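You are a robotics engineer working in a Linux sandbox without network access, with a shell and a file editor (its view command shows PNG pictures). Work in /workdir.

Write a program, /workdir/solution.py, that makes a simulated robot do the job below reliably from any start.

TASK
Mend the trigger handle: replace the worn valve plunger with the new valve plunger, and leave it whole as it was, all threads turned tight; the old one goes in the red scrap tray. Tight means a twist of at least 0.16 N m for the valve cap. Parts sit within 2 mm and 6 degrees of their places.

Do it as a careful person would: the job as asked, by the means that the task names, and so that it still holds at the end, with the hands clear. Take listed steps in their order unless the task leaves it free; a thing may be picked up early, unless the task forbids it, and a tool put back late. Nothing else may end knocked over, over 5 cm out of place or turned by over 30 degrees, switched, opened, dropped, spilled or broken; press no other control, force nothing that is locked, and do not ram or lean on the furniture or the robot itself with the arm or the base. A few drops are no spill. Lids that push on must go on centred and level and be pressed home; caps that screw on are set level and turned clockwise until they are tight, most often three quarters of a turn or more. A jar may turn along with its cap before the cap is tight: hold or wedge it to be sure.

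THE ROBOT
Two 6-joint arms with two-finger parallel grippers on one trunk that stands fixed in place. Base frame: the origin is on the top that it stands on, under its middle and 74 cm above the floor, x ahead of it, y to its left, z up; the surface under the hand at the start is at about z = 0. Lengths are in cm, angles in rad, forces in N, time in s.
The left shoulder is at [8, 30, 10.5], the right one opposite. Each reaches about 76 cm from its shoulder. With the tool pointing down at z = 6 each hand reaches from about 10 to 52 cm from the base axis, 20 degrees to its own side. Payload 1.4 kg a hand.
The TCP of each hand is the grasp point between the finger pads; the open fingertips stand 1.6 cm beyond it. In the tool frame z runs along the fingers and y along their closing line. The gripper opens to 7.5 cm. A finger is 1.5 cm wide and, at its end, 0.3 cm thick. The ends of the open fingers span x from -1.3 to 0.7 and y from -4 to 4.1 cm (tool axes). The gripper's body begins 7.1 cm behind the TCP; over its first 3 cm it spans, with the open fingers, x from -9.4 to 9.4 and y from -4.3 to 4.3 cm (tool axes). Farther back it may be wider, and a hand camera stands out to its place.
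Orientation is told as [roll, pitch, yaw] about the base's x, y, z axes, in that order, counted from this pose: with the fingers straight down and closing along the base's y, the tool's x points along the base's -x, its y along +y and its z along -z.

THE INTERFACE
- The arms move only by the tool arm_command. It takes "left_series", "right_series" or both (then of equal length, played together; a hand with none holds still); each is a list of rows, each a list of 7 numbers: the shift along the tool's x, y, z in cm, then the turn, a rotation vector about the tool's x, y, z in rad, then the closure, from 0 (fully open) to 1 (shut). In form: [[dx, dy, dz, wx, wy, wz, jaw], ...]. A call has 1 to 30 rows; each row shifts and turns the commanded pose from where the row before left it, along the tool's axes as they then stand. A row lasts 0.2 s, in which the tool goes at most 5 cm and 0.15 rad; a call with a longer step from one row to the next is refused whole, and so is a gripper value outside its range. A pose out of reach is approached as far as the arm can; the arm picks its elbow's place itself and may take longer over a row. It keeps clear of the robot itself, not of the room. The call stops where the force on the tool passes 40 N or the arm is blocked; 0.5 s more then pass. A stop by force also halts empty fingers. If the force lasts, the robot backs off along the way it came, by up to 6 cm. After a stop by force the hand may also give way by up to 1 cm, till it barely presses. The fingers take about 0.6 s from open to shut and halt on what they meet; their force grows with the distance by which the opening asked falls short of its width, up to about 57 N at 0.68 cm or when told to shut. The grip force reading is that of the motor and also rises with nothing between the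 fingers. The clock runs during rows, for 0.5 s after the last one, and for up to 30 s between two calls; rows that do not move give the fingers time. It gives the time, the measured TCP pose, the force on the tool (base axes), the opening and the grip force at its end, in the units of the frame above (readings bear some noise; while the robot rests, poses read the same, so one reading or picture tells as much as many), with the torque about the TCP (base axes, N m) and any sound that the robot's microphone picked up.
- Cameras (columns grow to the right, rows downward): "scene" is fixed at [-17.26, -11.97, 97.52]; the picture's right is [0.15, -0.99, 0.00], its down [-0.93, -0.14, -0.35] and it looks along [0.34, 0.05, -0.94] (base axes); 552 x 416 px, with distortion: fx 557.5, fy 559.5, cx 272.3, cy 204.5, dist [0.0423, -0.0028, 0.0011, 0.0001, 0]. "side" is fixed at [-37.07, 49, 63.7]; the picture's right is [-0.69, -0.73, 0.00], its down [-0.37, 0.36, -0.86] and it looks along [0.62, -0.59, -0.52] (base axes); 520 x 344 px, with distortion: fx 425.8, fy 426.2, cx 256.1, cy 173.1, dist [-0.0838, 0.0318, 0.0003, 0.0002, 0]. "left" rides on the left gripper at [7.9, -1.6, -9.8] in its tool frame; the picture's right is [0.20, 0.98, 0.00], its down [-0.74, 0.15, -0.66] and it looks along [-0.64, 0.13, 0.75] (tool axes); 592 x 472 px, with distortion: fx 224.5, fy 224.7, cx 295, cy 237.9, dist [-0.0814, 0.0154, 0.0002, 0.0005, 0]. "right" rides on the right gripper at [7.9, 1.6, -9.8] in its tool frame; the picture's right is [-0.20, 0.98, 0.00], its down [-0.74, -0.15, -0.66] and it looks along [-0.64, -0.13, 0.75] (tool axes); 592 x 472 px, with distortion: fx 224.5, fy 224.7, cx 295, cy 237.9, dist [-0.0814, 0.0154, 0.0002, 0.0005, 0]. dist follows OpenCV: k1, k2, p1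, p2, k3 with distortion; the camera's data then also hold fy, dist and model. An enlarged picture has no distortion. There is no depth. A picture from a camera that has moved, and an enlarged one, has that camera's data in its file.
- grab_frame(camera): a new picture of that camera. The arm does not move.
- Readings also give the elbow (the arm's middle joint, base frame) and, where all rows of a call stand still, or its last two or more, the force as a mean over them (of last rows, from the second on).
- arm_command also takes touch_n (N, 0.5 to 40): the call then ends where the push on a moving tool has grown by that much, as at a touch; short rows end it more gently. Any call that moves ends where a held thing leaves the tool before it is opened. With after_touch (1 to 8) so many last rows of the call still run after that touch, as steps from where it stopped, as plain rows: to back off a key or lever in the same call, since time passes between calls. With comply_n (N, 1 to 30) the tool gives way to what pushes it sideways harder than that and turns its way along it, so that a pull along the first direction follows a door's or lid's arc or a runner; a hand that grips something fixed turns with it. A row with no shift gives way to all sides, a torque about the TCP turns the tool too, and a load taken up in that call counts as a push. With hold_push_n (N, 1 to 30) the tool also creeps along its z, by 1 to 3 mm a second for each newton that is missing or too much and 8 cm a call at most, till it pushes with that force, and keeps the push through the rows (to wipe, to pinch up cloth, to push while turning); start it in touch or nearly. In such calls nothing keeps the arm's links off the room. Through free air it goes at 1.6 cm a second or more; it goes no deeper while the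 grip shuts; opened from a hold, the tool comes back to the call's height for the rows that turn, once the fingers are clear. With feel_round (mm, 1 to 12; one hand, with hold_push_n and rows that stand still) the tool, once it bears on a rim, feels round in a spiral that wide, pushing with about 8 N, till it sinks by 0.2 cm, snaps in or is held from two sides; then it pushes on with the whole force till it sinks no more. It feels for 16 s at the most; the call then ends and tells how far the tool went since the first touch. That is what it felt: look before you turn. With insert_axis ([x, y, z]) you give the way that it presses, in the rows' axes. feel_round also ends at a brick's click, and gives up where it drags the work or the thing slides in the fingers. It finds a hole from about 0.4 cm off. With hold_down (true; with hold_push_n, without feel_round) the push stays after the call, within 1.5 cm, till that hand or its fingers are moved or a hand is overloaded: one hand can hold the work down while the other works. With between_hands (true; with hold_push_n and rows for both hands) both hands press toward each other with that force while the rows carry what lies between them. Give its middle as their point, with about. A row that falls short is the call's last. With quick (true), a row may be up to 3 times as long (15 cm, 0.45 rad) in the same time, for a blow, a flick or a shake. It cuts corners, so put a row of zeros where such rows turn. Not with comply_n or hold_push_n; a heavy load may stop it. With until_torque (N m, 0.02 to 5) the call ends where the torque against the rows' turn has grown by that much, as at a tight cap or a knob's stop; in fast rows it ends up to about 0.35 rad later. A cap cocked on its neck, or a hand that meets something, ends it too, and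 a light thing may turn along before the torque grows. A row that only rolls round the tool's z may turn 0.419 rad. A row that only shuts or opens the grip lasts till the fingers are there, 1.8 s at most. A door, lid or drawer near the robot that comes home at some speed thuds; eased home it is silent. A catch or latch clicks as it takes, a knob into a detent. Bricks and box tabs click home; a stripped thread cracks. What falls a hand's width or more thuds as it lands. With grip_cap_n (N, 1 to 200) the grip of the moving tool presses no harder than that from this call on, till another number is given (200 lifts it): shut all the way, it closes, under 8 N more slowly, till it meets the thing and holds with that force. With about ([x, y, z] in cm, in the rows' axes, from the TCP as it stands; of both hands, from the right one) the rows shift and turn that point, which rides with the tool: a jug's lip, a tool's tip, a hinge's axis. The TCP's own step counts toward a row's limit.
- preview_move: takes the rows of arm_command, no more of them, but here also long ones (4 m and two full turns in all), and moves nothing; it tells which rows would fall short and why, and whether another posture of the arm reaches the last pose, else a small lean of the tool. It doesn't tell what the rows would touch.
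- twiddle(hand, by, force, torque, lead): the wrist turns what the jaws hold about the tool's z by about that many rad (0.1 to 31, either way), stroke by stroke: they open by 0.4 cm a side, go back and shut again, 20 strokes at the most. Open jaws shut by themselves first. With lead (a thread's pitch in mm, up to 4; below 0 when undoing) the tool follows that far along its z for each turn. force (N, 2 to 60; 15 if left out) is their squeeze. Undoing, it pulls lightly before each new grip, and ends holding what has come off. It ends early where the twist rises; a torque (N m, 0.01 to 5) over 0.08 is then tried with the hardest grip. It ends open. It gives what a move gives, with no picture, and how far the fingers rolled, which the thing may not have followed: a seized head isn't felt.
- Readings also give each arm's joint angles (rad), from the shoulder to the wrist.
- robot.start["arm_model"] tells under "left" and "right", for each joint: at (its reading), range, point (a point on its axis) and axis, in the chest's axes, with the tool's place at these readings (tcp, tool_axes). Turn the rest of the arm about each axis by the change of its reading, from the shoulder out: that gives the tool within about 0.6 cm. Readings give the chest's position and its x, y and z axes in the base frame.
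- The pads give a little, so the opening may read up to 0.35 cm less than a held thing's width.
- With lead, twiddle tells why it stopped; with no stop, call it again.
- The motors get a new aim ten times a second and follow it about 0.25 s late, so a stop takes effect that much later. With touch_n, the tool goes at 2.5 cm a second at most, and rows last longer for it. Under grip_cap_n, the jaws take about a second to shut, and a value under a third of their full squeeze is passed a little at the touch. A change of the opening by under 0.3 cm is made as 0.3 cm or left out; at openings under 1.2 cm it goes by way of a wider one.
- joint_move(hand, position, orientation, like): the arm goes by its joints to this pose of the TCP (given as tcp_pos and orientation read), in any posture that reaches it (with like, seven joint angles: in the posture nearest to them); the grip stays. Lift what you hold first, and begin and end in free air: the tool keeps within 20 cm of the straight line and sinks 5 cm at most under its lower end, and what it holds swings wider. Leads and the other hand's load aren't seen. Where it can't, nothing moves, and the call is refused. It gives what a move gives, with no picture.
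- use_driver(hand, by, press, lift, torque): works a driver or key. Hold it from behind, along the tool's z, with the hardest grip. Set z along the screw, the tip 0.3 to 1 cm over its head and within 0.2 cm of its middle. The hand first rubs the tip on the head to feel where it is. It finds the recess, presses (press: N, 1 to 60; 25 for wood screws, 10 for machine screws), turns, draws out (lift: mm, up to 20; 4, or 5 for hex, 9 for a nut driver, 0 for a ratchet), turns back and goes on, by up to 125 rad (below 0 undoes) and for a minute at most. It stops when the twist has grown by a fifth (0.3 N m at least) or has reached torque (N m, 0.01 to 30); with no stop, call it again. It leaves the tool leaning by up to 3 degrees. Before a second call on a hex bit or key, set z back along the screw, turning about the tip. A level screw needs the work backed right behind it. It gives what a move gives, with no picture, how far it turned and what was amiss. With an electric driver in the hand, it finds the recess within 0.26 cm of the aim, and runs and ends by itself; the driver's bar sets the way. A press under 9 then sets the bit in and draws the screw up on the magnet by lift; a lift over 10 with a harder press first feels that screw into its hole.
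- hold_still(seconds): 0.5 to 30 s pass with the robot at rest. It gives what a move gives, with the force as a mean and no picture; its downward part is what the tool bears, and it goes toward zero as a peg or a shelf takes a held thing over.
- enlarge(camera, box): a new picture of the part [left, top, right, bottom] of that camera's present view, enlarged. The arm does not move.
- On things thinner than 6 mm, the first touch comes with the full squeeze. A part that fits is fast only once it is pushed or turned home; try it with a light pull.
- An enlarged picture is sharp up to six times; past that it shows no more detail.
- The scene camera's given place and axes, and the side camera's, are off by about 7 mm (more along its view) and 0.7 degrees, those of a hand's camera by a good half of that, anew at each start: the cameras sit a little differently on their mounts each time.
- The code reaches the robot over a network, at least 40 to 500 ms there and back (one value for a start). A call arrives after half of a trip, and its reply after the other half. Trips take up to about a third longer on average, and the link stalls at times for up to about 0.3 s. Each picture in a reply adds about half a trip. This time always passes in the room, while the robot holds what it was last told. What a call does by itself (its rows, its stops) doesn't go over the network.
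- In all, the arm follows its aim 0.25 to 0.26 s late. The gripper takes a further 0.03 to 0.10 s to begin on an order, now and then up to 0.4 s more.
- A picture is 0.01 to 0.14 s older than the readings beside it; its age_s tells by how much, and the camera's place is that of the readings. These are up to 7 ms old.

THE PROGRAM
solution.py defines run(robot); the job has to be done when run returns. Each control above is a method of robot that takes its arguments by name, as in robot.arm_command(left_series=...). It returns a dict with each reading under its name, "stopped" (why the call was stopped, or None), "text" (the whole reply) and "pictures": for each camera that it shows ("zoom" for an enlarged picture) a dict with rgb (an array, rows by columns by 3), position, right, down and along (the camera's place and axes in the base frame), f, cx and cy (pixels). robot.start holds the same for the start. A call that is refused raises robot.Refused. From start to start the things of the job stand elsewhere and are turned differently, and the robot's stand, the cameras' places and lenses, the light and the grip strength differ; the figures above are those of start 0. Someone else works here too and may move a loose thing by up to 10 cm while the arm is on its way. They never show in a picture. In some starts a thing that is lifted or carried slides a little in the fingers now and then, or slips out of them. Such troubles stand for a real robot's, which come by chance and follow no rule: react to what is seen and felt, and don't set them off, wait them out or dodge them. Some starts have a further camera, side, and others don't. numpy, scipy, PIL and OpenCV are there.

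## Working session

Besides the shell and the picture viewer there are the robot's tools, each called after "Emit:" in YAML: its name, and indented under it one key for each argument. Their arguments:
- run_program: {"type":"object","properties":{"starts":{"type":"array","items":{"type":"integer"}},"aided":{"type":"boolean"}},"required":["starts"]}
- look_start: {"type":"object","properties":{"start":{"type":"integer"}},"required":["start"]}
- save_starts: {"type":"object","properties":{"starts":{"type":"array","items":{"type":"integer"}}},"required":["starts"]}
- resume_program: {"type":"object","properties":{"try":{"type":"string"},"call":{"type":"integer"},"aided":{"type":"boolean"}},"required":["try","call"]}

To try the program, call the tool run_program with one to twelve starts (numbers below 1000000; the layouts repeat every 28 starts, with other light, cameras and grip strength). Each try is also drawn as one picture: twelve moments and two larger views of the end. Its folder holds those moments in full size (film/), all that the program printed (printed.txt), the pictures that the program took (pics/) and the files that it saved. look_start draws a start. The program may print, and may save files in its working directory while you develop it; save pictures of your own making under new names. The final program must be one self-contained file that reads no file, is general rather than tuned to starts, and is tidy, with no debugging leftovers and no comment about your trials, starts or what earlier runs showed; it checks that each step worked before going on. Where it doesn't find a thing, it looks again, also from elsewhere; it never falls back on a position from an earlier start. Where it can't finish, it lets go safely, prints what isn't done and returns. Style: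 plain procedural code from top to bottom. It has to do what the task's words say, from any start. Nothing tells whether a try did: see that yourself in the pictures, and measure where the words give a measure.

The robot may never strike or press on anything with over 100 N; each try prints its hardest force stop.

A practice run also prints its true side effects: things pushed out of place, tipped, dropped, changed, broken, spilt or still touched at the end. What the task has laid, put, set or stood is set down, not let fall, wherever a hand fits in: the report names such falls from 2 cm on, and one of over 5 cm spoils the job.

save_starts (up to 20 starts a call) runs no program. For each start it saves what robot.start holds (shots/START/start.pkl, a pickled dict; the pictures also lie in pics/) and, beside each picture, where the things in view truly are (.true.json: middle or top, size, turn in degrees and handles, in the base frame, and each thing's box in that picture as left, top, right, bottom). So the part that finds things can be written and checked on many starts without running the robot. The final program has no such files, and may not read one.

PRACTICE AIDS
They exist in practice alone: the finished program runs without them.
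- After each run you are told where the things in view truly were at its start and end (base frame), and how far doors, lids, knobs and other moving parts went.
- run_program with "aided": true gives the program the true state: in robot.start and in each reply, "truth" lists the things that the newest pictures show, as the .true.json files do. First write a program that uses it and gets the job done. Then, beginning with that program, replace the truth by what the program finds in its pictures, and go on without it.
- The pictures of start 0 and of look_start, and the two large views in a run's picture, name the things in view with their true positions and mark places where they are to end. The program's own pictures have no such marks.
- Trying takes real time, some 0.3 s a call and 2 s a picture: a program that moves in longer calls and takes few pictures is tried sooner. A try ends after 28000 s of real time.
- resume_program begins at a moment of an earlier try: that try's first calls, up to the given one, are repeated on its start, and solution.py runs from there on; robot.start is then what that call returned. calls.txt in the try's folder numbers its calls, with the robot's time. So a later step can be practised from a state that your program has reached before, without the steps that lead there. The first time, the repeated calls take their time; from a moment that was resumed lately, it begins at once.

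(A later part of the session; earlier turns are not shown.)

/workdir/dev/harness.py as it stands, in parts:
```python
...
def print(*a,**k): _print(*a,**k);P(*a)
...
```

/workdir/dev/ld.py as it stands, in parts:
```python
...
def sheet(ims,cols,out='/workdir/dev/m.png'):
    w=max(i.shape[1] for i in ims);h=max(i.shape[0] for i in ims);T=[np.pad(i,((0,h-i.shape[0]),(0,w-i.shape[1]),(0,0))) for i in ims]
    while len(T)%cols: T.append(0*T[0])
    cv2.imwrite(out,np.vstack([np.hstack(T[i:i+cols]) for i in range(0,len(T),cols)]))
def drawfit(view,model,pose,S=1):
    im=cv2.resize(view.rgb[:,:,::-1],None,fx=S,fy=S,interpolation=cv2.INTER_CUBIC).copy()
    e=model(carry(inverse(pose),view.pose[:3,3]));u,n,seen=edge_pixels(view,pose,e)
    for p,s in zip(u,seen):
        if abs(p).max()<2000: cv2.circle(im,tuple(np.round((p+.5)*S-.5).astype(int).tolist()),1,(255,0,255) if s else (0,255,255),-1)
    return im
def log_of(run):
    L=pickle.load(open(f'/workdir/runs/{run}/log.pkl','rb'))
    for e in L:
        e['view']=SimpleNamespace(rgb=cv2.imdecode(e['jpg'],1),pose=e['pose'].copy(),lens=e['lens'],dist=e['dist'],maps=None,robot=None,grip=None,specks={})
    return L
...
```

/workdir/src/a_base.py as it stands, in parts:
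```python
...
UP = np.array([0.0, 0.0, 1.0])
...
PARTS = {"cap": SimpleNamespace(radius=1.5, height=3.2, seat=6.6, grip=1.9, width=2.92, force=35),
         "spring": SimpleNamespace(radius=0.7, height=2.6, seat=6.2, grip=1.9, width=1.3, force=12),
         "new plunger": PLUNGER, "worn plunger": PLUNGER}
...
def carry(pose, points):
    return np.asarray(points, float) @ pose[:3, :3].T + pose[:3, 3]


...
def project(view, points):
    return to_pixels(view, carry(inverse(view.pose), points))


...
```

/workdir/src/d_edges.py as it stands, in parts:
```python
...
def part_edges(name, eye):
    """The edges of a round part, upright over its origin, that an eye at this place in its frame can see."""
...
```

```bash
cd /workdir && cat src/g_parts.py src/h_cap.py src/i_run.py
```

```text
# ---------------------------------------------------------------- taking and setting down

CARRY = LOW + 0.8       # the height at which a part's foot crosses the bench


def seat_of(job, name):
    return job.valve + PARTS[name].seat * UP


def lift_of(job, name):
    """How far a part has to rise from its seat to be clear of what stays in the valve."""
    below = [PARTS[other].seat + PARTS[other].height for other in job.stack if other != name]
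    return max([NECK + 0.3] + below) + 0.7 - PARTS[name].seat


def valve_stances(job, name, hold):
    return stances(job, hold, seat_of(job, name), lift_of(job, name), ["valve", name])


def choose_grip(job, name):
    """The part's pose and its hold in the hand that leave the arm the most room, there and at the valve."""
    options = []
    for lean in (0, 0.15, -0.15, 0.3, 0.45, 0.6):
        hold = hold_of(name, lean)
        at_valve = valve_stances(job, name, hold)
        here = at_valve if name in job.stack else stances(job, hold, job.places[name][:3, 3], CARRY, [name])
        if here and at_valve:
            options.append((here[0][0] + at_valve[0][0] + 4 * abs(lean), here[0][1], hold))
            if options[-1][0] < 0.6:
                break
    if not options:
        raise Unfinished(f"the {name} is out of the hand's reach")
    return min(options, key=lambda option: option[0])[1:]


def check_hold(job, spread=1.0):
    """See how the part sits in the fingers."""
    arm = job.arm
    pose = see_part(job, arm.held, tool_now(arm) @ arm.hold, spread * np.array([0.15, 0.07, 0.15, 0.01, 0.025]))
    if pose is not None:
        hold = inverse(tool_now(arm)) @ pose
        arm.hold = hold @ frame([0, 0, 0], turn(-rotvec(arm.hold[:3, :3].T @ hold[:3, :3]) * UP))
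    return pose is not None


def close_on(job, name, pose, lift):
    """Shut the fingers on a part that stands at a pose, and lift it; False if they did not get it."""
    arm, part = job.arm, PARTS[name]
    set_jaw(job, 0, part.force)
    if abs(arm.gap - part.width) > 0.3:
        set_jaw(job, part.width + 2.2)
        straight(job, raised(tool_now(arm), lift))
        return False
    arm.held, arm.hold = name, inverse(tool_now(arm)) @ pose
    arm.hold[1, 3] = 0
    job.places.pop(name, None)
    job.stack = [other for other in job.stack if other != name]
    straight(job, raised(tool_now(arm), lift), 0.4)
    check_hold(job)
    return True


def take_from_bench(job, name):
    arm, part = job.arm, PARTS[name]
    set_jaw(job, part.width + 2.4)
    for _ in range(6):
        if name not in job.places:
            search(job, name)
        pose, hold = choose_grip(job, name)
        travel(job, leaned(arm, raised(pose @ inverse(hold), CARRY)))
        for height in (1.2, 0):
            if not sight(job, name):
                rise(job, CARRY)
                fresh_views(job)
                search(job, name)
                break
            if np.linalg.norm(job.places[name][:3, 3] - pose[:3, 3]) > 0.5 + height:
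                rise(job, CARRY)
                break
            pose[:3, 3] = job.places[name][:3, 3]
            straight(job, raised(pose @ inverse(hold), height))
        else:
            if settle(job, pose @ inverse(hold), 0.08) < 0.4 and close_on(job, name, pose, CARRY):
                return
            rise(job, CARRY)
    raise Unfinished(f"the {name} could not be picked up")


def take_from_valve(job, name):
    arm, lift = job.arm, lift_of(job, name)
    set_jaw(job, PARTS[name].width + 2.2)
    for _ in range(3):
        pose, hold = choose_grip(job, name)
        tool = pose @ inverse(hold)
        travel(job, leaned(arm, raised(tool, lift)))
        straight(job, tool)
        settle(job, tool)
        if close_on(job, name, pose, lift):
            return
    raise Unfinished(f"the {name} could not be drawn out")


def lower(job, tool, start, end, pace=0.3):
    """Feel the way straight down from one height over a pose to another; tells the height at which the tool rests."""
    for height in np.linspace(start, end, 2 + int((start - end) / pace))[1:]:
        straight(job, raised(tool, height), free=False)
        left = tool_now(job.arm)[2, 3] - tool[2, 3]
        if left - height > 0.4:
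            break
    return left


def let_go(job, lift):
    """Open the fingers without a jerk, and rise."""
    arm = job.arm
    relax(job)
    width, arm.held = arm.gap, None
    set_jaw(job, width + 2)
    straight(job, raised(tool_now(arm), lift))


def crowded(job, spot):
    """Whether the hand's camera shows anything but the bench round a spot."""
    view = look(job)
    job.views.append(view)
    row, column, seen = laid_flat(view, 0)
    near = seen & (np.linalg.norm(BENCH - spot, axis=-1) < 2.8)
    return (colour_maps(view)[row, column, GREEN][near] < 0.2).sum() * CELL ** 2 > 1.0


def park(job, name):
    """Stand the held part on a bare place of the bench."""
    arm, tried = job.arm, []
    for spot in bare_spots(job):
        if len(tried) > 30 or any(np.linalg.norm(spot - other) < 3.5 for other in tried):
            continue
        tried.append(spot)
        ways = stances(job, arm.hold, spot, CARRY, [])
        if not ways or ways[0][0] > 0.3 + 0.1 * len(tried):
            continue
        pose = ways[0][1]
        travel(job, leaned(arm, raised(pose @ inverse(arm.hold), CARRY)))
        if crowded(job, spot):
            continue
        check_hold(job)
        tool = pose @ inverse(arm.hold)
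        straight(job, raised(tool, 0.7))
        settle(job, raised(tool, 0.7), 0.15, 2)
        lower(job, tool, 0.7, -0.7)
        job.places[name] = frame((tool_now(arm) @ arm.hold)[:3, 3])
        let_go(job, CARRY)
        return
    raise Unfinished(f"there is no bare place for the {name}")


def tray_stance(job):
    """A tool pose that has the held part's foot on the tray's floor, well inside its rim."""
    arm, options = job.arm, []
    for spot in carry(job.places["tray"], lattice([-2.5, 0, 2.5], [-1, 0, 1], [0.4])):
        for roll in (0, -0.5, 0.5, -1, 1):
            tool = frame(spot, turn([0, 0, bearing(arm, spot) + roll])) @ inverse(arm.hold)
            postures = [leaned(arm, raised(tool, lift)) for lift in (0, CARRY)]
            if all(posture is not None for posture in postures):
                pose = tool_pose(arm.true, postures[0])
                lean = np.linalg.norm(rotvec(tool[:3, :3].T @ pose[:3, :3]))
                off_middle = np.linalg.norm(spot - job.places["tray"][:3, 3])
                options.append((crowding(job, postures, 0)[0].sum() + 3 * lean + 0.1 * (off_middle + roll ** 2), pose))
    if not options:
        raise Unfinished("the scrap tray is out of the hand's reach")
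    return min(options, key=lambda option: option[0])[1]


def scrap(job, name):
    """Set the held part down in the tray."""
    arm = job.arm
    for _ in range(4):
        tool = tray_stance(job)
        travel(job, leaned(arm, raised(tool, CARRY + 1)))
        find_tray(job)
        foot = carry(inverse(job.places["tray"]) @ tool @ arm.hold, [0, 0, 0])
        if (np.abs(foot[:2]) < [4, 2.3]).all():
            straight(job, raised(tool, 1.2))
            lower(job, tool, 1.2, -1.5, 0.4)
            let_go(job, CARRY)
            return
    raise Unfinished("the scrap tray did not stay in its place")


def stir(job, tool, height):
    """Slide the held part round on what it has met, bearing lightly, till it sinks; tells the tool's height."""
    for radius in (0.15, 0.3):
        circle = [frame([radius * np.cos(angle), radius * np.sin(angle), height - 0.45]) @ tool
                  for angle in np.arange(9) * np.pi / 4]
        postures = [leaned(job.arm, pose, job.arm.angles) for pose in [*circle, raised(tool, height - 0.45)]]
        follow(job, [posture for posture in postures if posture is not None], free=False)
        left = lower(job, tool, height - 0.45, height - 0.7)
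        if left < height - 0.4:
            break
    return left


def insert(job, name):
    """Lower the held part into its seat in the valve."""
    arm, lift = job.arm, lift_of(job, name)
    for _ in range(4):
        ways = valve_stances(job, name, arm.hold)
        if not ways:
            raise Unfinished(f"the hand cannot bring the {name} upright to the valve")
        pose = ways[0][1]
        travel(job, leaned(arm, raised(pose @ inverse(arm.hold), lift)))
        check_hold(job)
        tool = pose @ inverse(arm.hold)
        straight(job, raised(tool, lift - 0.4))
        settle(job, raised(tool, lift - 0.4), 0.05)
        height = lower(job, tool, lift - 0.4, -0.4)
        for _ in range(2):
            if height > 0.35:
                sunk = stir(job, tool, height)
                if sunk > height - 0.4:
                    break
                height = lower(job, tool, sunk, -0.4)
        if height <= 0.35:
            job.stack.append(name)
            let_go(job, lift)
            return
        straight(job, raised(tool, lift))
    raise Unfinished(f"the {name} would not go into its seat")


# ---------------------------------------------------------------- turning the cap

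PITCH = 0.2 / (2 * np.pi)       # how far the cap rises for each rad
TIGHT_SEAT = 6.0                # the height of the cap's foot when it is screwed home


def on_cap(job, foot, roll):
    """The tool's pose on the cap, whose foot is at a height."""
    spot = job.valve + foot * UP
    return frame(spot, turn([0, 0, bearing(job.arm, spot) + roll])) @ inverse(hold_of("cap", 0))


def stroke_range(job):
    """The longest run of rolls through which the hand is free to turn the cap."""
    rolls, best, run_of = np.linspace(-1.5, 1.5, 21), [], []
    for roll in rolls:
        posture = reach(job.arm, on_cap(job, TIGHT_SEAT, roll))
        free = posture is not None and crowding(job, posture, ignore=["valve"], gap=5)[1][0] > 0.3
        run_of = run_of + [roll] if free else []
        best = max(best, run_of, key=len)
    if len(best) < 5:
        raise Unfinished("the hand has no room to turn the cap")
    return best[0], best[-1]


def roll_round(job, foot, start, end, lead=0.0, **options):
    """Roll the tool round the valve's axis, rising with the thread if it has a lead."""
    postures = [job.arm.angles]
    for roll in np.linspace(start, end, 2 + int(abs(end - start) / 0.13))[1:]:
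        postures.append(leaned(job.arm, on_cap(job, foot + lead * (roll - start), roll), postures[-1]))
    return follow(job, postures[1:], not lead, **options)


def grip_cap(job, foot, roll, force):
    settle(job, on_cap(job, foot, roll), 0.12, 3)
    set_jaw(job, 0, force)
    if abs(job.arm.gap - PARTS["cap"].width) > 0.35:
        set_jaw(job, 5)
        raise Unfinished("the fingers did not get hold of the cap")


def come_to_cap(job, foot, roll):
    set_jaw(job, 5)
    travel(job, leaned(job.arm, raised(on_cap(job, foot, roll), 2.8)))
    straight(job, on_cap(job, foot, roll))


def unscrew(job):
    """Turn the cap back, stroke by stroke, till a light pull lifts it; ends with the cap in the hand."""
    arm, (first, last), cap = job.arm, stroke_range(job), PARTS["cap"]
    turned, foot = 0.0, TIGHT_SEAT
    come_to_cap(job, foot, first)
    while turned < 45:
        grip_cap(job, foot, first, 45 if turned == 0 else cap.force)
        roll_round(job, foot, first, last, PITCH)
        turned += last - first
        foot = min(TIGHT_SEAT + PITCH * turned, cap.seat)
        before = tool_now(arm)
        straight(job, raised(before, 1.0), free=False)
        if tool_now(arm)[2, 3] - before[2, 3] > 0.6 and abs(arm.gap - cap.width) < 0.35:
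            arm.held, arm.hold = "cap", hold_of("cap", 0)
            job.stack.remove("cap")
            straight(job, raised(on_cap(job, cap.seat, last), lift_of(job, "cap")), 0.4)
            check_hold(job)
            return
        straight(job, on_cap(job, foot, last), free=False)
        set_jaw(job, 4.8)
        roll_round(job, foot, last, first)
    raise Unfinished("the cap did not come off")


def screw_down(job):
    """Turn the cap clockwise till the wrist has to wind up against it."""
    arm, (last, first) = job.arm, stroke_range(job)
    turned, foot = 0.0, PARTS["cap"].seat
    come_to_cap(job, foot, first)
    while turned < 45:
        grip_cap(job, foot, first, 32)
        rolls = np.linspace(first, last, 2 + int((first - last) / 0.55))
        for start, end in zip(rolls, rolls[1:]):
            roll_round(job, foot - 0.1, start, end, PITCH)
            turned += start - end
            foot = max(PARTS["cap"].seat - PITCH * turned, TIGHT_SEAT)
            if abs(slack_of(arm)[5]) > 0.055:
                let_go(job, 3.5)
                return turned
        set_jaw(job, 4.8)
        roll_round(job, foot, last, first)
    raise Unfinished("the cap did not get tight")


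# ---------------------------------------------------------------- the job

def make_job(robot):
    start = robot.start
    return SimpleNamespace(robot=robot, arm=make_arm(start, "right"), other=make_arm(start, "left"), places={},
                           stack=["worn plunger", "spring", "cap"], shift=np.eye(4), views=[],
                           cameras=[name for name in ("scene", "side") if name in start["pictures"]])


def mend(job):
    survey(job)
    calibrate(job)
    job.valve = job.places["handle"][:3, 3]
    search(job, "new plunger")
    unscrew(job)
    park(job, "cap")
    take_from_valve(job, "spring")
    park(job, "spring")
    if "tray" not in job.places:
        find_tray(job)
    take_from_valve(job, "worn plunger")
    scrap(job, "worn plunger")
    for name in ("new plunger", "spring", "cap"):
        take_from_bench(job, name)
        insert(job, name)
    screw_down(job)
    rise(job, 14)


def run(robot):
    job = make_job(robot)
    try:
        mend(job)
    except Unfinished as trouble:
        print("Not done:", trouble)
```

```bash
cd /workdir && cat dev/harness.py dev/build.sh dev/ld.py dev/x2.py dev/none.py; ls runs | tail -20; ls runs/017_start13; rm -f dev/C12.pkl; df -h . | tail -1
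```

```text
# ================= development harness =================
import pickle,time,traceback,sys,functools
np.set_printoptions(precision=2,suppress=True,linewidth=220)
LOG=[];DEV=SimpleNamespace(truth={},now={},clock=0,job=None,tag='',calls=0,depth=0,stack=[])
class Spy:
    def __init__(s,robot): s._r=robot;s.start=robot.start;s.Refused=robot.Refused;s.see(robot.start)
    def see(s,r):
        DEV.clock=r.get('clock',DEV.clock);DEV.reply=r
        if 'truth' in r and r.get('pictures'):
            DEV.now={t['name']:t for t in r['truth'] if 'centre' in t};DEV.truth.update(DEV.now)
        if r is not s.start:
            ex=[l for l in r['text'].split('\n') if l and l.split(':')[0] not in r and not l.startswith('truth') and 'joints allow' not in l]
            if ex and not r.get('pictures'): P('   !!',ex)
    def __getattr__(s,k):
        def f(**a):
            r=getattr(s._r,k)(**a);DEV.calls+=1;s.see(r)
            if k=='joint_move': P('RESYNC')
            return r
        return f
TRACE=open('trace.txt','w');_print=print
def P(*a): _print(f'[{DEV.clock:.0f}s c{DEV.calls}]'+' '*len(DEV.stack),*a,file=TRACE,flush=True)
def print(*a,**k): _print(*a,**k);P(*a)
def brief(x):
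    if isinstance(x,np.ndarray) and x.shape==(4,4): return f'{x[:3,3]} tilt{np.degrees(x[:2,2]).round(1)}'
    if isinstance(x,(float,np.floating)): return f'{x:.2f}'
    if isinstance(x,(tuple,list)): return '('+', '.join(brief(y) for y in x)+')'
    return str(x)
def state(job):
    a=job.arm;t=tool_now(a)
    return f'tcp {brief(t)} slack {(slack_of(a)*1e3).round().astype(int)} gap {a.gap}'+(f' foot {brief(t@a.hold)}' if a.held else '')
TN={'cap':'valve cap','spring':'valve spring','new plunger':'new valve plunger','worn plunger':'worn valve plunger'}
def true_of(name):
    t=DEV.now.get(TN[name]);return f"TRUE {t['centre']} tilt {t.get('tilt')} z {t.get('foot_top_z')}" if t else ''
_look=look
def look(job,camera=None,box=None):
    v=_look(job,camera,box);a=job.arm
    LOG.append(dict(tag='/'.join(DEV.stack),cam=camera or a.hand,box=box,jpg=cv2.imencode('.png',v.rgb)[1],pose=v.pose.copy(),lens=v.lens,dist=v.dist,angles=a.angles.copy(),heading=a.heading.copy(),slack=slack_of(a),tcp=a.tcp.copy(),true=a.true,camera=a.camera,gap=a.gap,held=a.held,hold=a.hold,truth=DEV.now,clock=DEV.clock,call=DEV.calls,places=dict(job.places),stack=list(job.stack),tool=tool_now(a)))
    return v
MOVES=[];_note=note
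def note(job,reply):
    a=job.arm;before=a.angles;cmd=a.command
    try: return _note(job,reply)
    finally: MOVES.append(dict(tag='/'.join(DEV.stack),clock=DEV.clock,call=DEV.calls,before=before,q=a.angles,slack=slack_of(a),band=a.band.copy(),F=a.force,T=a.torque,gap=a.gap,held=a.held,tool=tool_now(a)))
_fit_part=fit_part
def fit_part(view,name,guess,spread,lowest=0.0):
    f=_fit_part(view,name,guess,spread,lowest);LOG[-1].setdefault('fits',[]).append(dict(name=name,guess=guess,spread=spread,lowest=lowest,fit=f))
    P('fit',name,f'share {f.share:.2f} n {f.fitting} at {brief(f.pose)} d {(f.pose-guess)[:3,3]}' if f else 'NONE',true_of(name));return f
def trace(name,show_state=False,enter=False):
    fn=globals()[name]
    def w(job,*a,**k):
        DEV.job=job;args=' '.join(brief(x) for x in a if not(isinstance(x,np.ndarray) and x.shape in((4,4),(6,))))
        if enter: P('>',name,args);snap(job)
        DEV.stack.append(name)
        try: r=fn(job,*a,**k)
        finally: DEV.stack.pop()
        P(name,args,'->',brief(r),state(job) if show_state else '');return r
    globals()[name]=w
def snap(job):
    d={k:v for k,v in vars(job).items() if k!='robot'}
    d['views']=[SimpleNamespace(**{**vars(v),'maps':None}) for v in job.views]
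    d['start']={k:v for k,v in job.robot.start.items()}
    pickle.dump(d,open(f'job_{DEV.calls}.pkl','wb'))
for _n in('search','unscrew','park','take_from_valve','take_from_bench','scrap','insert','screw_down'):
    if _n in globals(): trace(_n,enter=True)
for _n in('settle','lower','stir','close_on','travel','roll_round'): trace(_n,True)
for _n in('lookout','sight','crowded','stroke_range'): trace(_n)
_cal=calibrate
def calibrate(job):
    DEV.stack.append('cal');P({k:step_of(v)[[0,1,5]] for k,v in job.places.items()});_cal(job);DEV.stack.pop();a=job.arm
    P('cal',a.hand,np.degrees(a.read.zero-a.true.zero).round(1),'H',step_of(job.places['handle'])[[0,1,5]],getattr(job,'misses',np.zeros(0)).round(1),true_of('cap'))
_run=run
def run(robot):
    try: _run(Spy(robot))
    except Exception: traceback.print_exc(file=sys.stdout)
    pickle.dump(LOG,open('log.pkl','wb'));pickle.dump(MOVES,open('moves.pkl','wb'));P('END')

def restore(robot,run_name,call):
    d=pickle.load(open(f'/workdir/runs/{run_name}/job_{call}.pkl','rb'));now=robot.start
    robot.start=d.pop('start',None) or pickle.load(open(f"/workdir/shots/{run_name.split('start')[1]}/start.pkl",'rb'))
    job=SimpleNamespace(robot=robot,**d);DEV.calls=call;before=job.arm.tcp;take_readings(job.arm,now);P('restored, off by',(job.arm.tcp-before)[:3,3]);return job
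#!/bin/bash
cd /workdir
if [ -z "$1" ]; then cat src/*.py > solution.py; else cat src/*.py dev/harness.py "$@" > solution.py; fi
python -c "compile(open('solution.py').read(),'s','exec')"
import glob,pickle,sys,time,os
sys.path.insert(0,'/workdir/dev');from lay import truth as TR
for _f in sorted(glob.glob('/workdir/src/*.py')): exec(compile(open(_f).read(),_f,'exec'))
np.set_printoptions(precision=2,suppress=True,linewidth=200)
def start_of(s): return pickle.load(open(f'/workdir/shots/{s}/start.pkl','rb'))
def sheet(ims,cols,out='/workdir/dev/m.png'):
    w=max(i.shape[1] for i in ims);h=max(i.shape[0] for i in ims);T=[np.pad(i,((0,h-i.shape[0]),(0,w-i.shape[1]),(0,0))) for i in ims]
    while len(T)%cols: T.append(0*T[0])
    cv2.imwrite(out,np.vstack([np.hstack(T[i:i+cols]) for i in range(0,len(T),cols)]))
def drawfit(view,model,pose,S=1):
    im=cv2.resize(view.rgb[:,:,::-1],None,fx=S,fy=S,interpolation=cv2.INTER_CUBIC).copy()
    e=model(carry(inverse(pose),view.pose[:3,3]));u,n,seen=edge_pixels(view,pose,e)
    for p,s in zip(u,seen):
        if abs(p).max()<2000: cv2.circle(im,tuple(np.round((p+.5)*S-.5).astype(int).tolist()),1,(255,0,255) if s else (0,255,255),-1)
    return im
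def log_of(run):
    L=pickle.load(open(f'/workdir/runs/{run}/log.pkl','rb'))
    for e in L:
        e['view']=SimpleNamespace(rgb=cv2.imdecode(e['jpg'],1),pose=e['pose'].copy(),lens=e['lens'],dist=e['dist'],maps=None,robot=None,grip=None,specks={})
    return L
def refine(items,model_of,g,steps,spread_g=None,rounds=5,widths=(2,1.5),extra=None):
    """items: namespaces view,image,pose,prior,spread,grain,arg ; model_of(g,arg)->model(eye). BA over dict g (keys in steps)."""
    keys=list(steps);g0=dict(g)
    for it in range(rounds):
        H=np.diag([1/steps[k]**2 for k in keys]);b=-H@np.array([g[k]-g0[k] for k in keys]);n=0;tot=0;rs=[]
        for d in items:
            m=model_of(g,d.arg);f=fit_edges(d.view,d.image,m,d.pose,d.prior,d.spread,widths,d.grain);d.pose=f.pose;d.fit=f
            if f.share<getattr(d,'least',.5): continue
            eye=carry(inverse(d.pose),d.view.pose[:3,3]);E=m(eye);u,nr,seen=edge_pixels(d.view,d.pose,E)
            ms,fo=find_edges(d.image,u,nr,E,widths[-1],d.grain);ok=fo&seen;t=u+nr*ms[:,None]
            def res(E,pose): return np.r_[((project(d.view,carry(pose,E[ok,:3]))-t[ok])*nr[ok]).sum(1)/d.grain/.5,step_of(inverse(d.prior)@pose)/d.spread]
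            r=res(E,d.pose);Jg=[]
            for k in keys:
                E2=model_of({**g,k:g[k]+1e-4},d.arg)(eye)
                Jg.append((res(E2,d.pose)-r)/1e-4 if len(E2)==len(E) else 0*r)
            Jg=np.array(Jg).T;Jp=np.array([(res(E,d.pose@nudge(s))-r)/1e-4 for s in 1e-4*np.eye(6)]).T
            K=np.eye(len(MIXES))[E[ok,9].astype(int)];nb=len(MIXES)
            Jp=np.vstack([np.c_[Jp,np.vstack([K,np.zeros((6,nb))])],np.c_[np.zeros((nb,6)),2*np.eye(nb)]]);Jg=np.vstack([Jg,np.zeros((nb,len(keys)))]);r=np.r_[r,np.zeros(nb)]
            w=np.r_[1/np.sqrt(1+(r[:ok.sum()]/1.0)**2),np.ones(6+nb)];Jg*=w[:,None];Jp*=w[:,None];r=r*w
            Q=lambda X:X-Jp@np.linalg.lstsq(Jp,X,rcond=None)[0]
            H+=Jg.T@Q(Jg);b-=Jg.T@Q(r);n+=1;tot+=f.share
        dx=np.linalg.solve(H,b)
        for k,v in zip(keys,dx): g[k]+=v
        print(it,n,round(tot/max(n,1),3),'maxstep',np.abs(dx).max().round(3),flush=True)
    print({k:round(float(v),3) for k,v in g.items()});print('sd',dict(zip(keys,np.sqrt(np.diag(np.linalg.inv(H))).round(3).tolist())))
    return g
def recal(run,s,verbose=False):
    """calibrate again from a log, as the program would; returns arm, other, handle, log"""
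    L=log_of(run);h=L[0]['cam'];st=start_of(s);a=make_arm(st,h);o=make_arm(st,'left' if h=='right' else 'right');cam0=a.camera;H=L[0]['places']['handle'];exp=step_of(H)[[0,1,5]];S=[];pics=[st['pictures'][h]]
    for e in L:
        if e['tag']!='cal' or e['box']: continue
        v=e['view'];a.angles=e['angles'];a.heading=e['heading'];pics.append({**pics[0],'rgb':v.rgb});F=fit_fingers(pics,cam0)
        if not S: a.camera=inverse(F.pose)
        v.pose=tool_now(a)@a.camera;v.robot=robot_depth(v,[a,o]);guess=H
        if len(S)<2:
            place,score=locate([v],HANDLE_PROBES,.6,guess[:2,3],8);guess=flat(*place) if score>.4 else guess
        f=fit_handle(v,guess,rough=len(S)<4)
        if f:
            if verbose: print('   ',round(f.share,2),round(F.share,2),step_of(inverse(guess@frame(9*UP))@f.pose@frame(9*UP))*[1,1,1,57,57,57])
            S.append(make_sighting(a,v,f));a.true,a.camera,H,ms=solve_calibration(a,S,F,exp)
    print(run,len(S),np.degrees(a.read.zero-a.true.zero).round(1),step_of(a.true.tool@inverse(a.read.tool)).round(3),step_of(H)[[0,1,5]],TR(s)['valve cap']['centre'],ms.round(1))
    for e in L:
        a.angles=e['angles'];a.heading=e['heading'];a.gap=e['gap'];e['view'].pose=tool_now(a)@a.camera;e['view'].robot=robot_depth(e['view'],[a,o]);e['tool']=tool_now(a)
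    return a,o,H,L
def _run(robot):
    job=restore(robot,'014_start0',89);arm=job.arm
    spot=np.array([-2.,-20,0]);ways=stances(job,arm.hold,spot,CARRY,[]);pose=ways[0][1]
    tool=pose@inverse(arm.hold);travel(job,leaned(arm,raised(tool,CARRY)))
    straight(job, raised(tool, 0.7));P(state(job))
    settle(job, raised(tool, 0.7), 0.15, 2)
    for z in (3,5,7):
        straight(job,raised(tool,z),free=False);P(z,state(job),arm.torque)
    r=job.robot.joint_move(hand=arm.hand,position=DEV.reply['right_tcp_pos'],orientation=DEV.reply['right_orientation'],like=DEV.reply['right_joint angles']);take_readings(arm,r);arm.command=arm.tcp;P('jm',state(job))
    for z in (6,5,7):
        straight(job,raised(tool,z),free=False);P(z,state(job),arm.torque)
    print([k for k in r])

008_start13
009_start13
010_start13
011_start13
012_start0
012_start12
012_start18
012_start22
012_start26
012_start5
013_start0
013_start13
013_start22
014_start0
015_start0
016_start0
017_start0
017_start13
017_start18
017_start22
calls.txt
film
film.png
job_108.pkl
job_116.pkl
job_125.pkl
job_138.pkl
job_163.pkl
job_173.pkl
job_18.pkl
job_20.pkl
job_69.pkl
job_82.pkl
job_94.pkl
log.pkl
moves.pkl
pics
printed.txt
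solution.py
/dev/vda        252G  3.3G   78G   4% /
```

```bash
cd /workdir && cat > dev/t40.py <<'E'
exec(open('/workdir/dev/ld.py').read())
name=sys.argv[1];ims=[]
for run in sys.argv[2:]:
    L=log_of(run)
    for e in L:
        for f in e.get('fits',[]):
            if f['name']==name:
                v=e['view'];v.grip=(e['camera'],e['gap'])
                pose=f['fit'].pose if f['fit'] else f['guess']
                t=e['truth'].get({'cap':'valve cap','spring':'valve spring'}.get(name,name),{})
                print(run,e['tag'],e['call'],'held' if e['held'] else '', f['fit'] and round(f['fit'].share,2),pose[:3,3],np.degrees(pose[:2,2]).round(1),t.get('centre'),t.get('tilt'),e['box'],v.rgb.shape)
                c=project(v,carry(pose,PARTS[name].height/2*UP)).astype(int)
                im=drawfit(v,lambda eye:part_edges(name,eye),pose);raw=v.rgb[:,:,::-1]
                R=150;x0=np.clip(c[0]-R,0,im.shape[1]-2*R);y0=np.clip(c[1]-R,0,im.shape[0]-2*R)
                ims.append(im[y0:y0+2*R,x0:x0+2*R])
sheet(ims[:20],5)
E
python dev/t40.py spring 017_start13 017_start0
```

```text
017_start13 take_from_valve/close_on 94 held 0.81 [ 39.43 -24.     9.02] [-3.6 -0.9] [39.3, -24.3, 10.4] 1 [235, 164, 351, 256] (476, 592, 3)
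017_start13 park 97 held 0.86 [ 22.09 -20.21   5.57] [-2.6  2. ] [22.2, -20.4, 6.9] 4 [237, 166, 351, 257] (476, 592, 3)
017_start13 take_from_bench/sight 166  0.89 [ 21.97 -19.84  -0.33] [ 0.4 -1.9] [22.2, -20.4, 1.3] 0 [244, 129, 346, 210] (476, 592, 3)
017_start13 take_from_bench/sight 168  0.83 [ 22.33 -19.67  -0.33] [ 0.2 -1.9] [22.2, -20.4, 1.3] 0 [230, 155, 354, 253] (476, 592, 3)
017_start13 take_from_bench/close_on 173 held 0.87 [ 22.39 -19.41   4.69] [-1.5 -4.3] [22.2, -20.3, 6.6] 1 [236, 165, 351, 257] (476, 592, 3)
017_start13 insert 175 held 0.79 [ 39.02 -24.2    9.  ] [-0.9  0. ] [38.6, -24.6, 11.2] 4 [236, 165, 349, 255] (476, 592, 3)
017_start13 insert 193 held 0.77 [ 38.84 -24.15   9.23] [ 0.1 -0. ] [38.5, -24.7, 11.2] 5 [236, 166, 348, 255] (476, 592, 3)
017_start13 insert 212 held 0.51 [ 39.05 -23.97   9.01] [0.3 0. ] [38.7, -24.0, 11.0] 4 [236, 166, 348, 255] (476, 592, 3)
017_start13 insert 229 held 0.54 [ 39.08 -24.13   9.39] [-0.3  0. ] [38.7, -24.1, 11.4] 4 [236, 165, 348, 255] (476, 592, 3)
017_start0 take_from_valve/close_on 88 held 0.45 [ 14.28 -19.74   8.93] [-1.  -0.4] [14.5, -20.1, 10.3] 0 [240, 168, 360, 264] (476, 592, 3)
017_start0 park 91 held 0.83 [ 24.16 -45.76   5.11] [-0.4 -0.5] [24.4, -45.5, 6.4] 2 [241, 167, 360, 262] (476, 592, 3)
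017_start0 take_from_bench/sight 163  0.87 [ 24.3  -46.34  -0.22] [-0.5  1.1] [24.3, -45.7, 1.3] 0 [246, 129, 350, 213] (476, 592, 3)
017_start0 take_from_bench/sight 165  0.8 [ 24.25 -46.34  -0.3 ] [-0.4  0.8] [24.3, -45.7, 1.3] 0 [234, 151, 362, 253] (476, 592, 3)
017_start0 take_from_bench/close_on 170 held 0.83 [ 24.27 -46.48   5.18] [-0.7  1.5] [24.3, -45.8, 6.7] 1 [240, 167, 360, 263] (476, 592, 3)
017_start0 insert 172 held 0.53 [ 14.4  -19.82   9.19] [-1.  -0.3] [14.4, -20.3, 11.0] 1 [239, 168, 359, 264] (476, 592, 3)
017_start0 insert 190 held 0.56 [ 14.4  -19.77   9.22] [-0.6 -0.5] [14.4, -20.2, 11.0] 2 [239, 168, 360, 264] (476, 592, 3)
017_start0 insert 204 held None [ 14.3  -19.81   9.17] [0.2 0.2] [14.4, -20.2, 11.1] 10 [240, 169, 359, 264] (476, 592, 3)
```

View /workdir/dev/m.png

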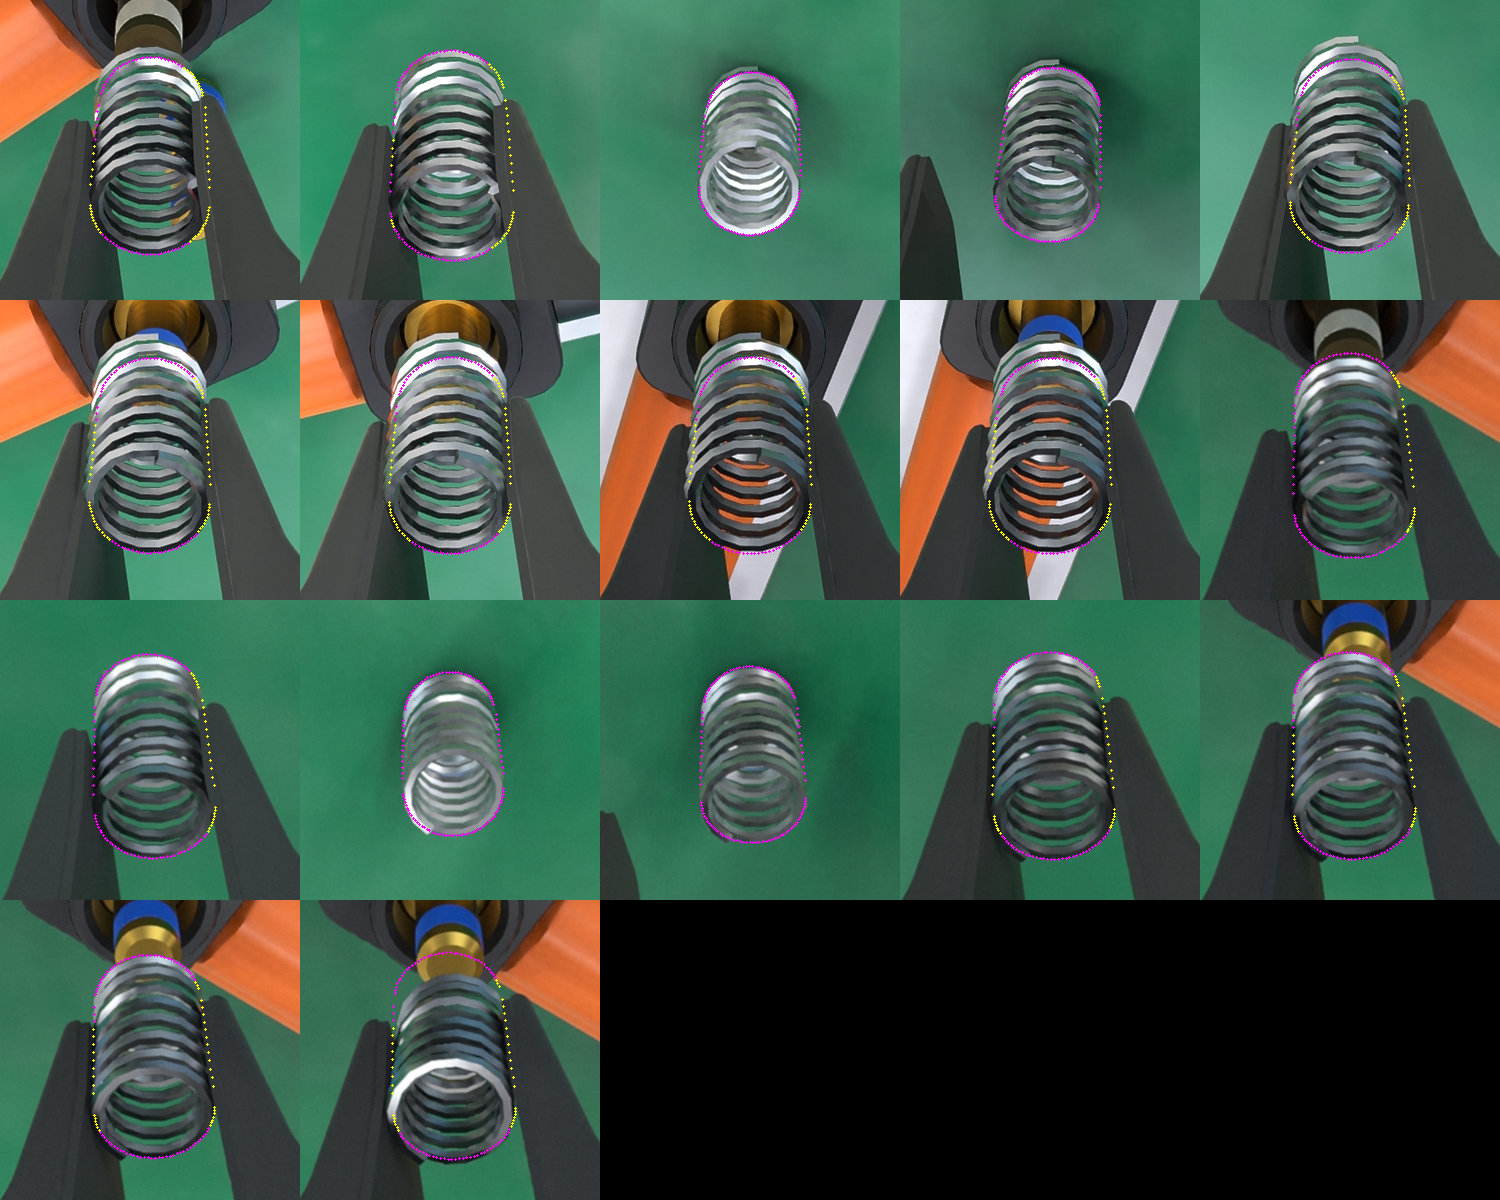

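```bash
cd /workdir && cat > dev/t41.py <<'E'
exec(open('/workdir/dev/ld.py').read())
ims=[]
for run,calls in (('017_start13',(97,168,173)),('017_start22',None),('017_start18',None)):
    L=log_of(run);n=0
    for e in L:
        for f in e.get('fits',[]):
            if f['name']=='spring' and f['fit'] and ((calls and e['call'] in calls) or (not calls and e['tag'] in('park','take_from_bench/close_on') )):
                v=e['view'];pose=f['fit'].pose
                c=project(v,carry(pose,1.4*UP)).astype(int);raw=v.rgb[:,:,::-1]
                ims.append(cv2.resize(raw[c[1]-125:c[1]+125,c[0]-85:c[0]+85],None,fx=3,fy=3,interpolation=cv2.INTER_CUBIC))
sheet(ims[:6],3)
E
python dev/t41.py
```

```text
(no output)
```

View /workdir/dev/m.png

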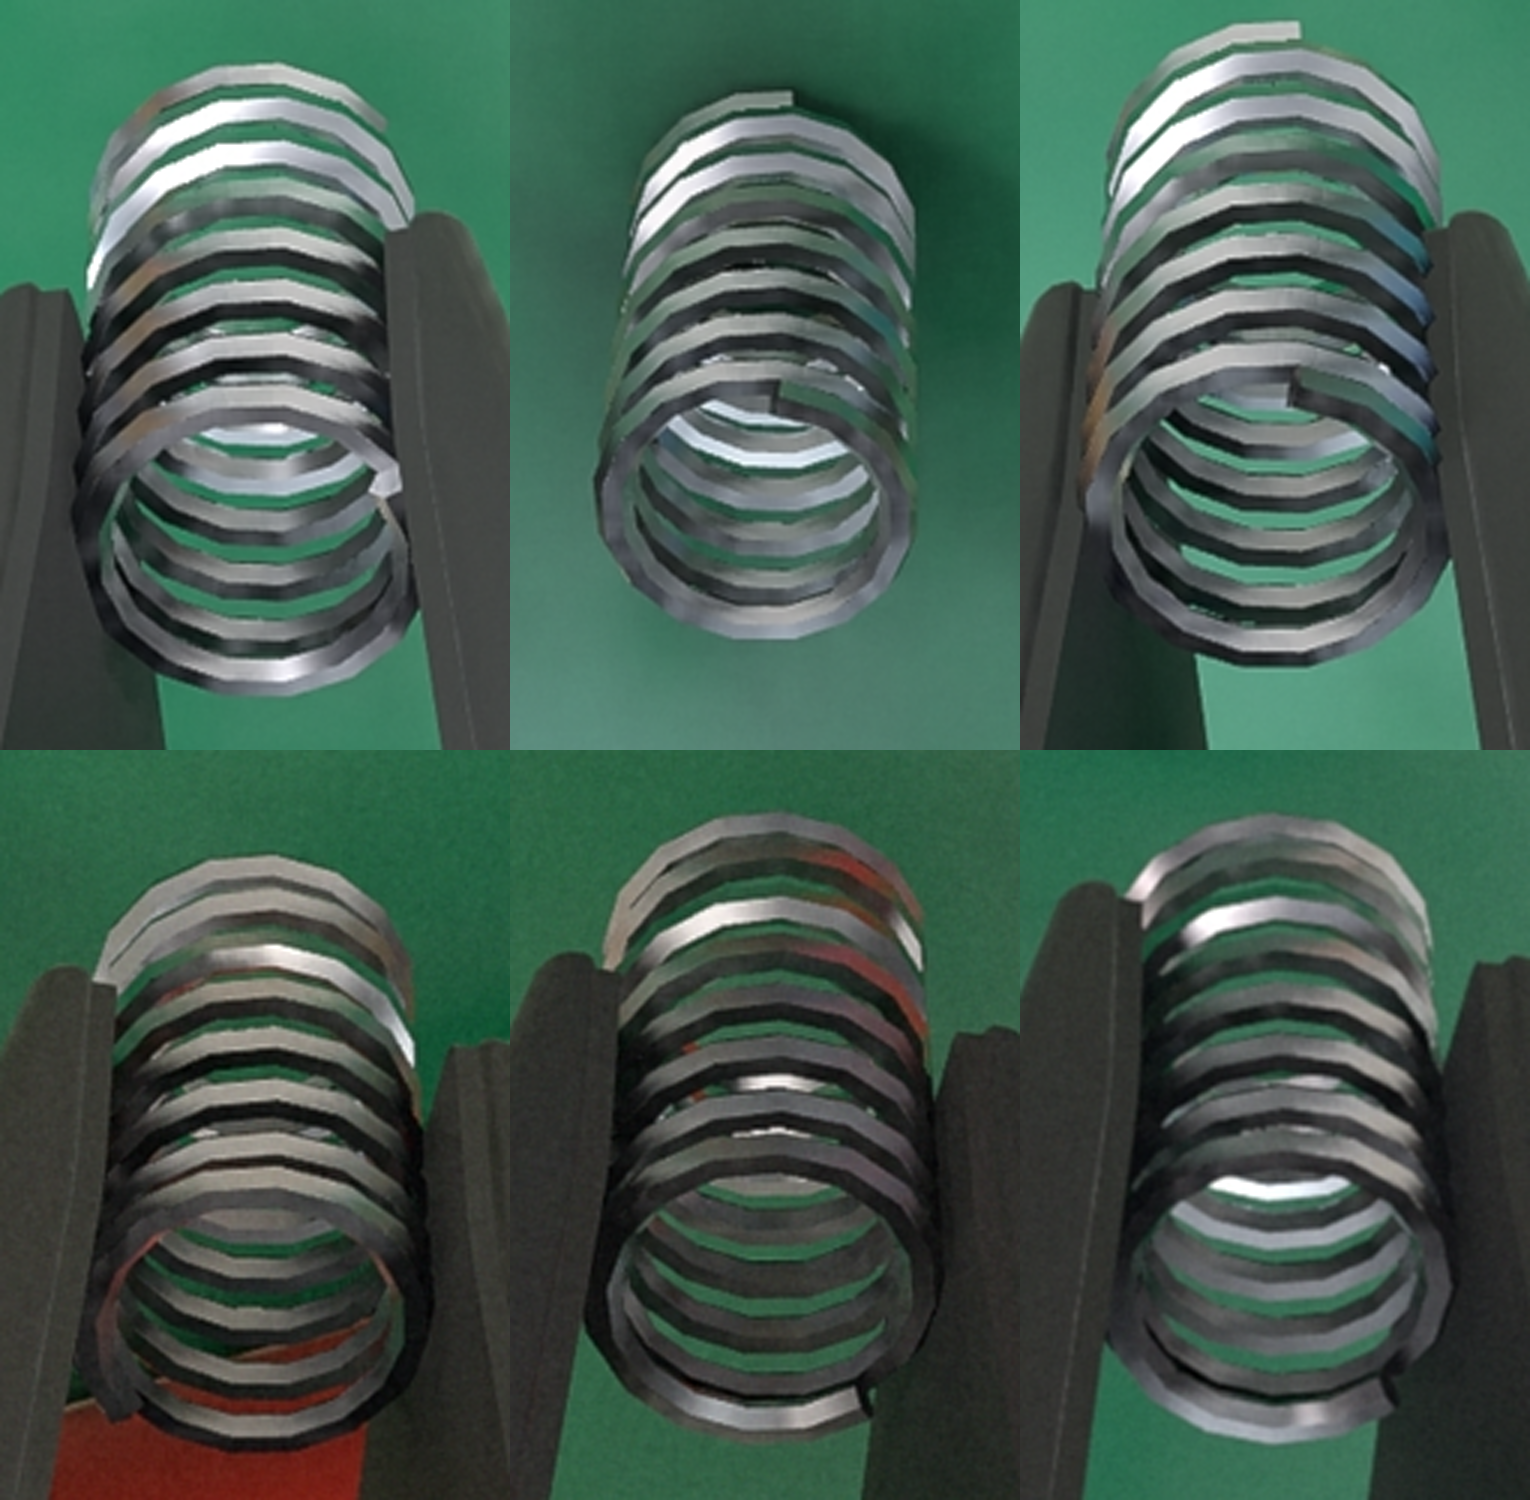

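```bash
cd /workdir && sed -i 's/R=150/R=int(os.environ.get("R",150))/' dev/t40.py && R=190 python dev/t40.py cap 017_start0 017_start22 | cut -c1-150
```

```text
017_start0 unscrew 66 held 0.55 [ 14.25 -19.61   9.43] [ 1.2 -0.2] [14.5, -19.8, 11.1] 0 [239, 169, 361, 267] (476, 592, 3)
017_start0 park 70 held 0.59 [ -2.55 -50.86   5.98] [0.9 1.9] [-2.0, -50.2, 7.2] 1 [239, 171, 361, 268] (476, 592, 3)
017_start0 take_from_bench/sight 226  0.71 [ -2.02 -49.88   0.26] [-0.9 -0. ] [-1.5, -49.1, 1.6] 0 [240, 116, 347, 201] (476, 592, 3)
017_start0 take_from_bench/sight 228  0.69 [ -1.98 -49.81   0.3 ] [-0.1  0.5] [-1.5, -49.1, 1.6] 0 [235, 157, 364, 259] (476, 592, 3)
017_start0 take_from_bench/close_on 238 held 0.59 [ -2.04 -49.75   5.44] [0.  0.9] [-1.5, -49.1, 6.7] 0 [239, 169, 361, 266] (476, 592, 3)
017_start0 insert 241 held 0.49 [ 13.94 -19.58   9.48] [1.2 0.1] [14.2, -19.9, 11.2] 2 [239, 169, 361, 266] (476, 592, 3)
017_start0 insert 261 held 0.51 [ 14.41 -19.76   9.52] [-0.7 -0.8] [14.6, -20.1, 11.3] 3 [239, 169, 361, 266] (476, 592, 3)
017_start22 unscrew 64 held 0.46 [14.44 19.93  9.37] [ 0.3 -1.3] [14.6, 20.0, 11.0] 3 [229, 164, 353, 263] (476, 592, 3)
017_start22 park 67 held 0.56 [18.17  1.97  5.34] [-0.6  0.2] [18.4, 2.3, 7.0] 1 [229, 165, 354, 264] (476, 592, 3)
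017_start22 take_from_bench/sight 188  0.73 [17.92  2.01  0.08] [-0.4  1.4] [18.2, 2.4, 1.6] 0 [237, 126, 346, 213] (476, 592, 3)
017_start22 take_from_bench/sight 190  0.72 [17.98  2.02  0.06] [-0.3  0.9] [18.2, 2.4, 1.6] 0 [222, 146, 354, 251] (476, 592, 3)
017_start22 take_from_bench/close_on 199 held 0.56 [18.02  2.2   4.86] [-0.7  0.3] [18.2, 2.4, 6.3] 1 [229, 164, 353, 263] (476, 592, 3)
017_start22 insert 201 held 0.56 [14.3  19.85  9.5 ] [-1.1  0.6] [14.4, 20.0, 11.2] 1 [229, 163, 354, 263] (476, 592, 3)
```

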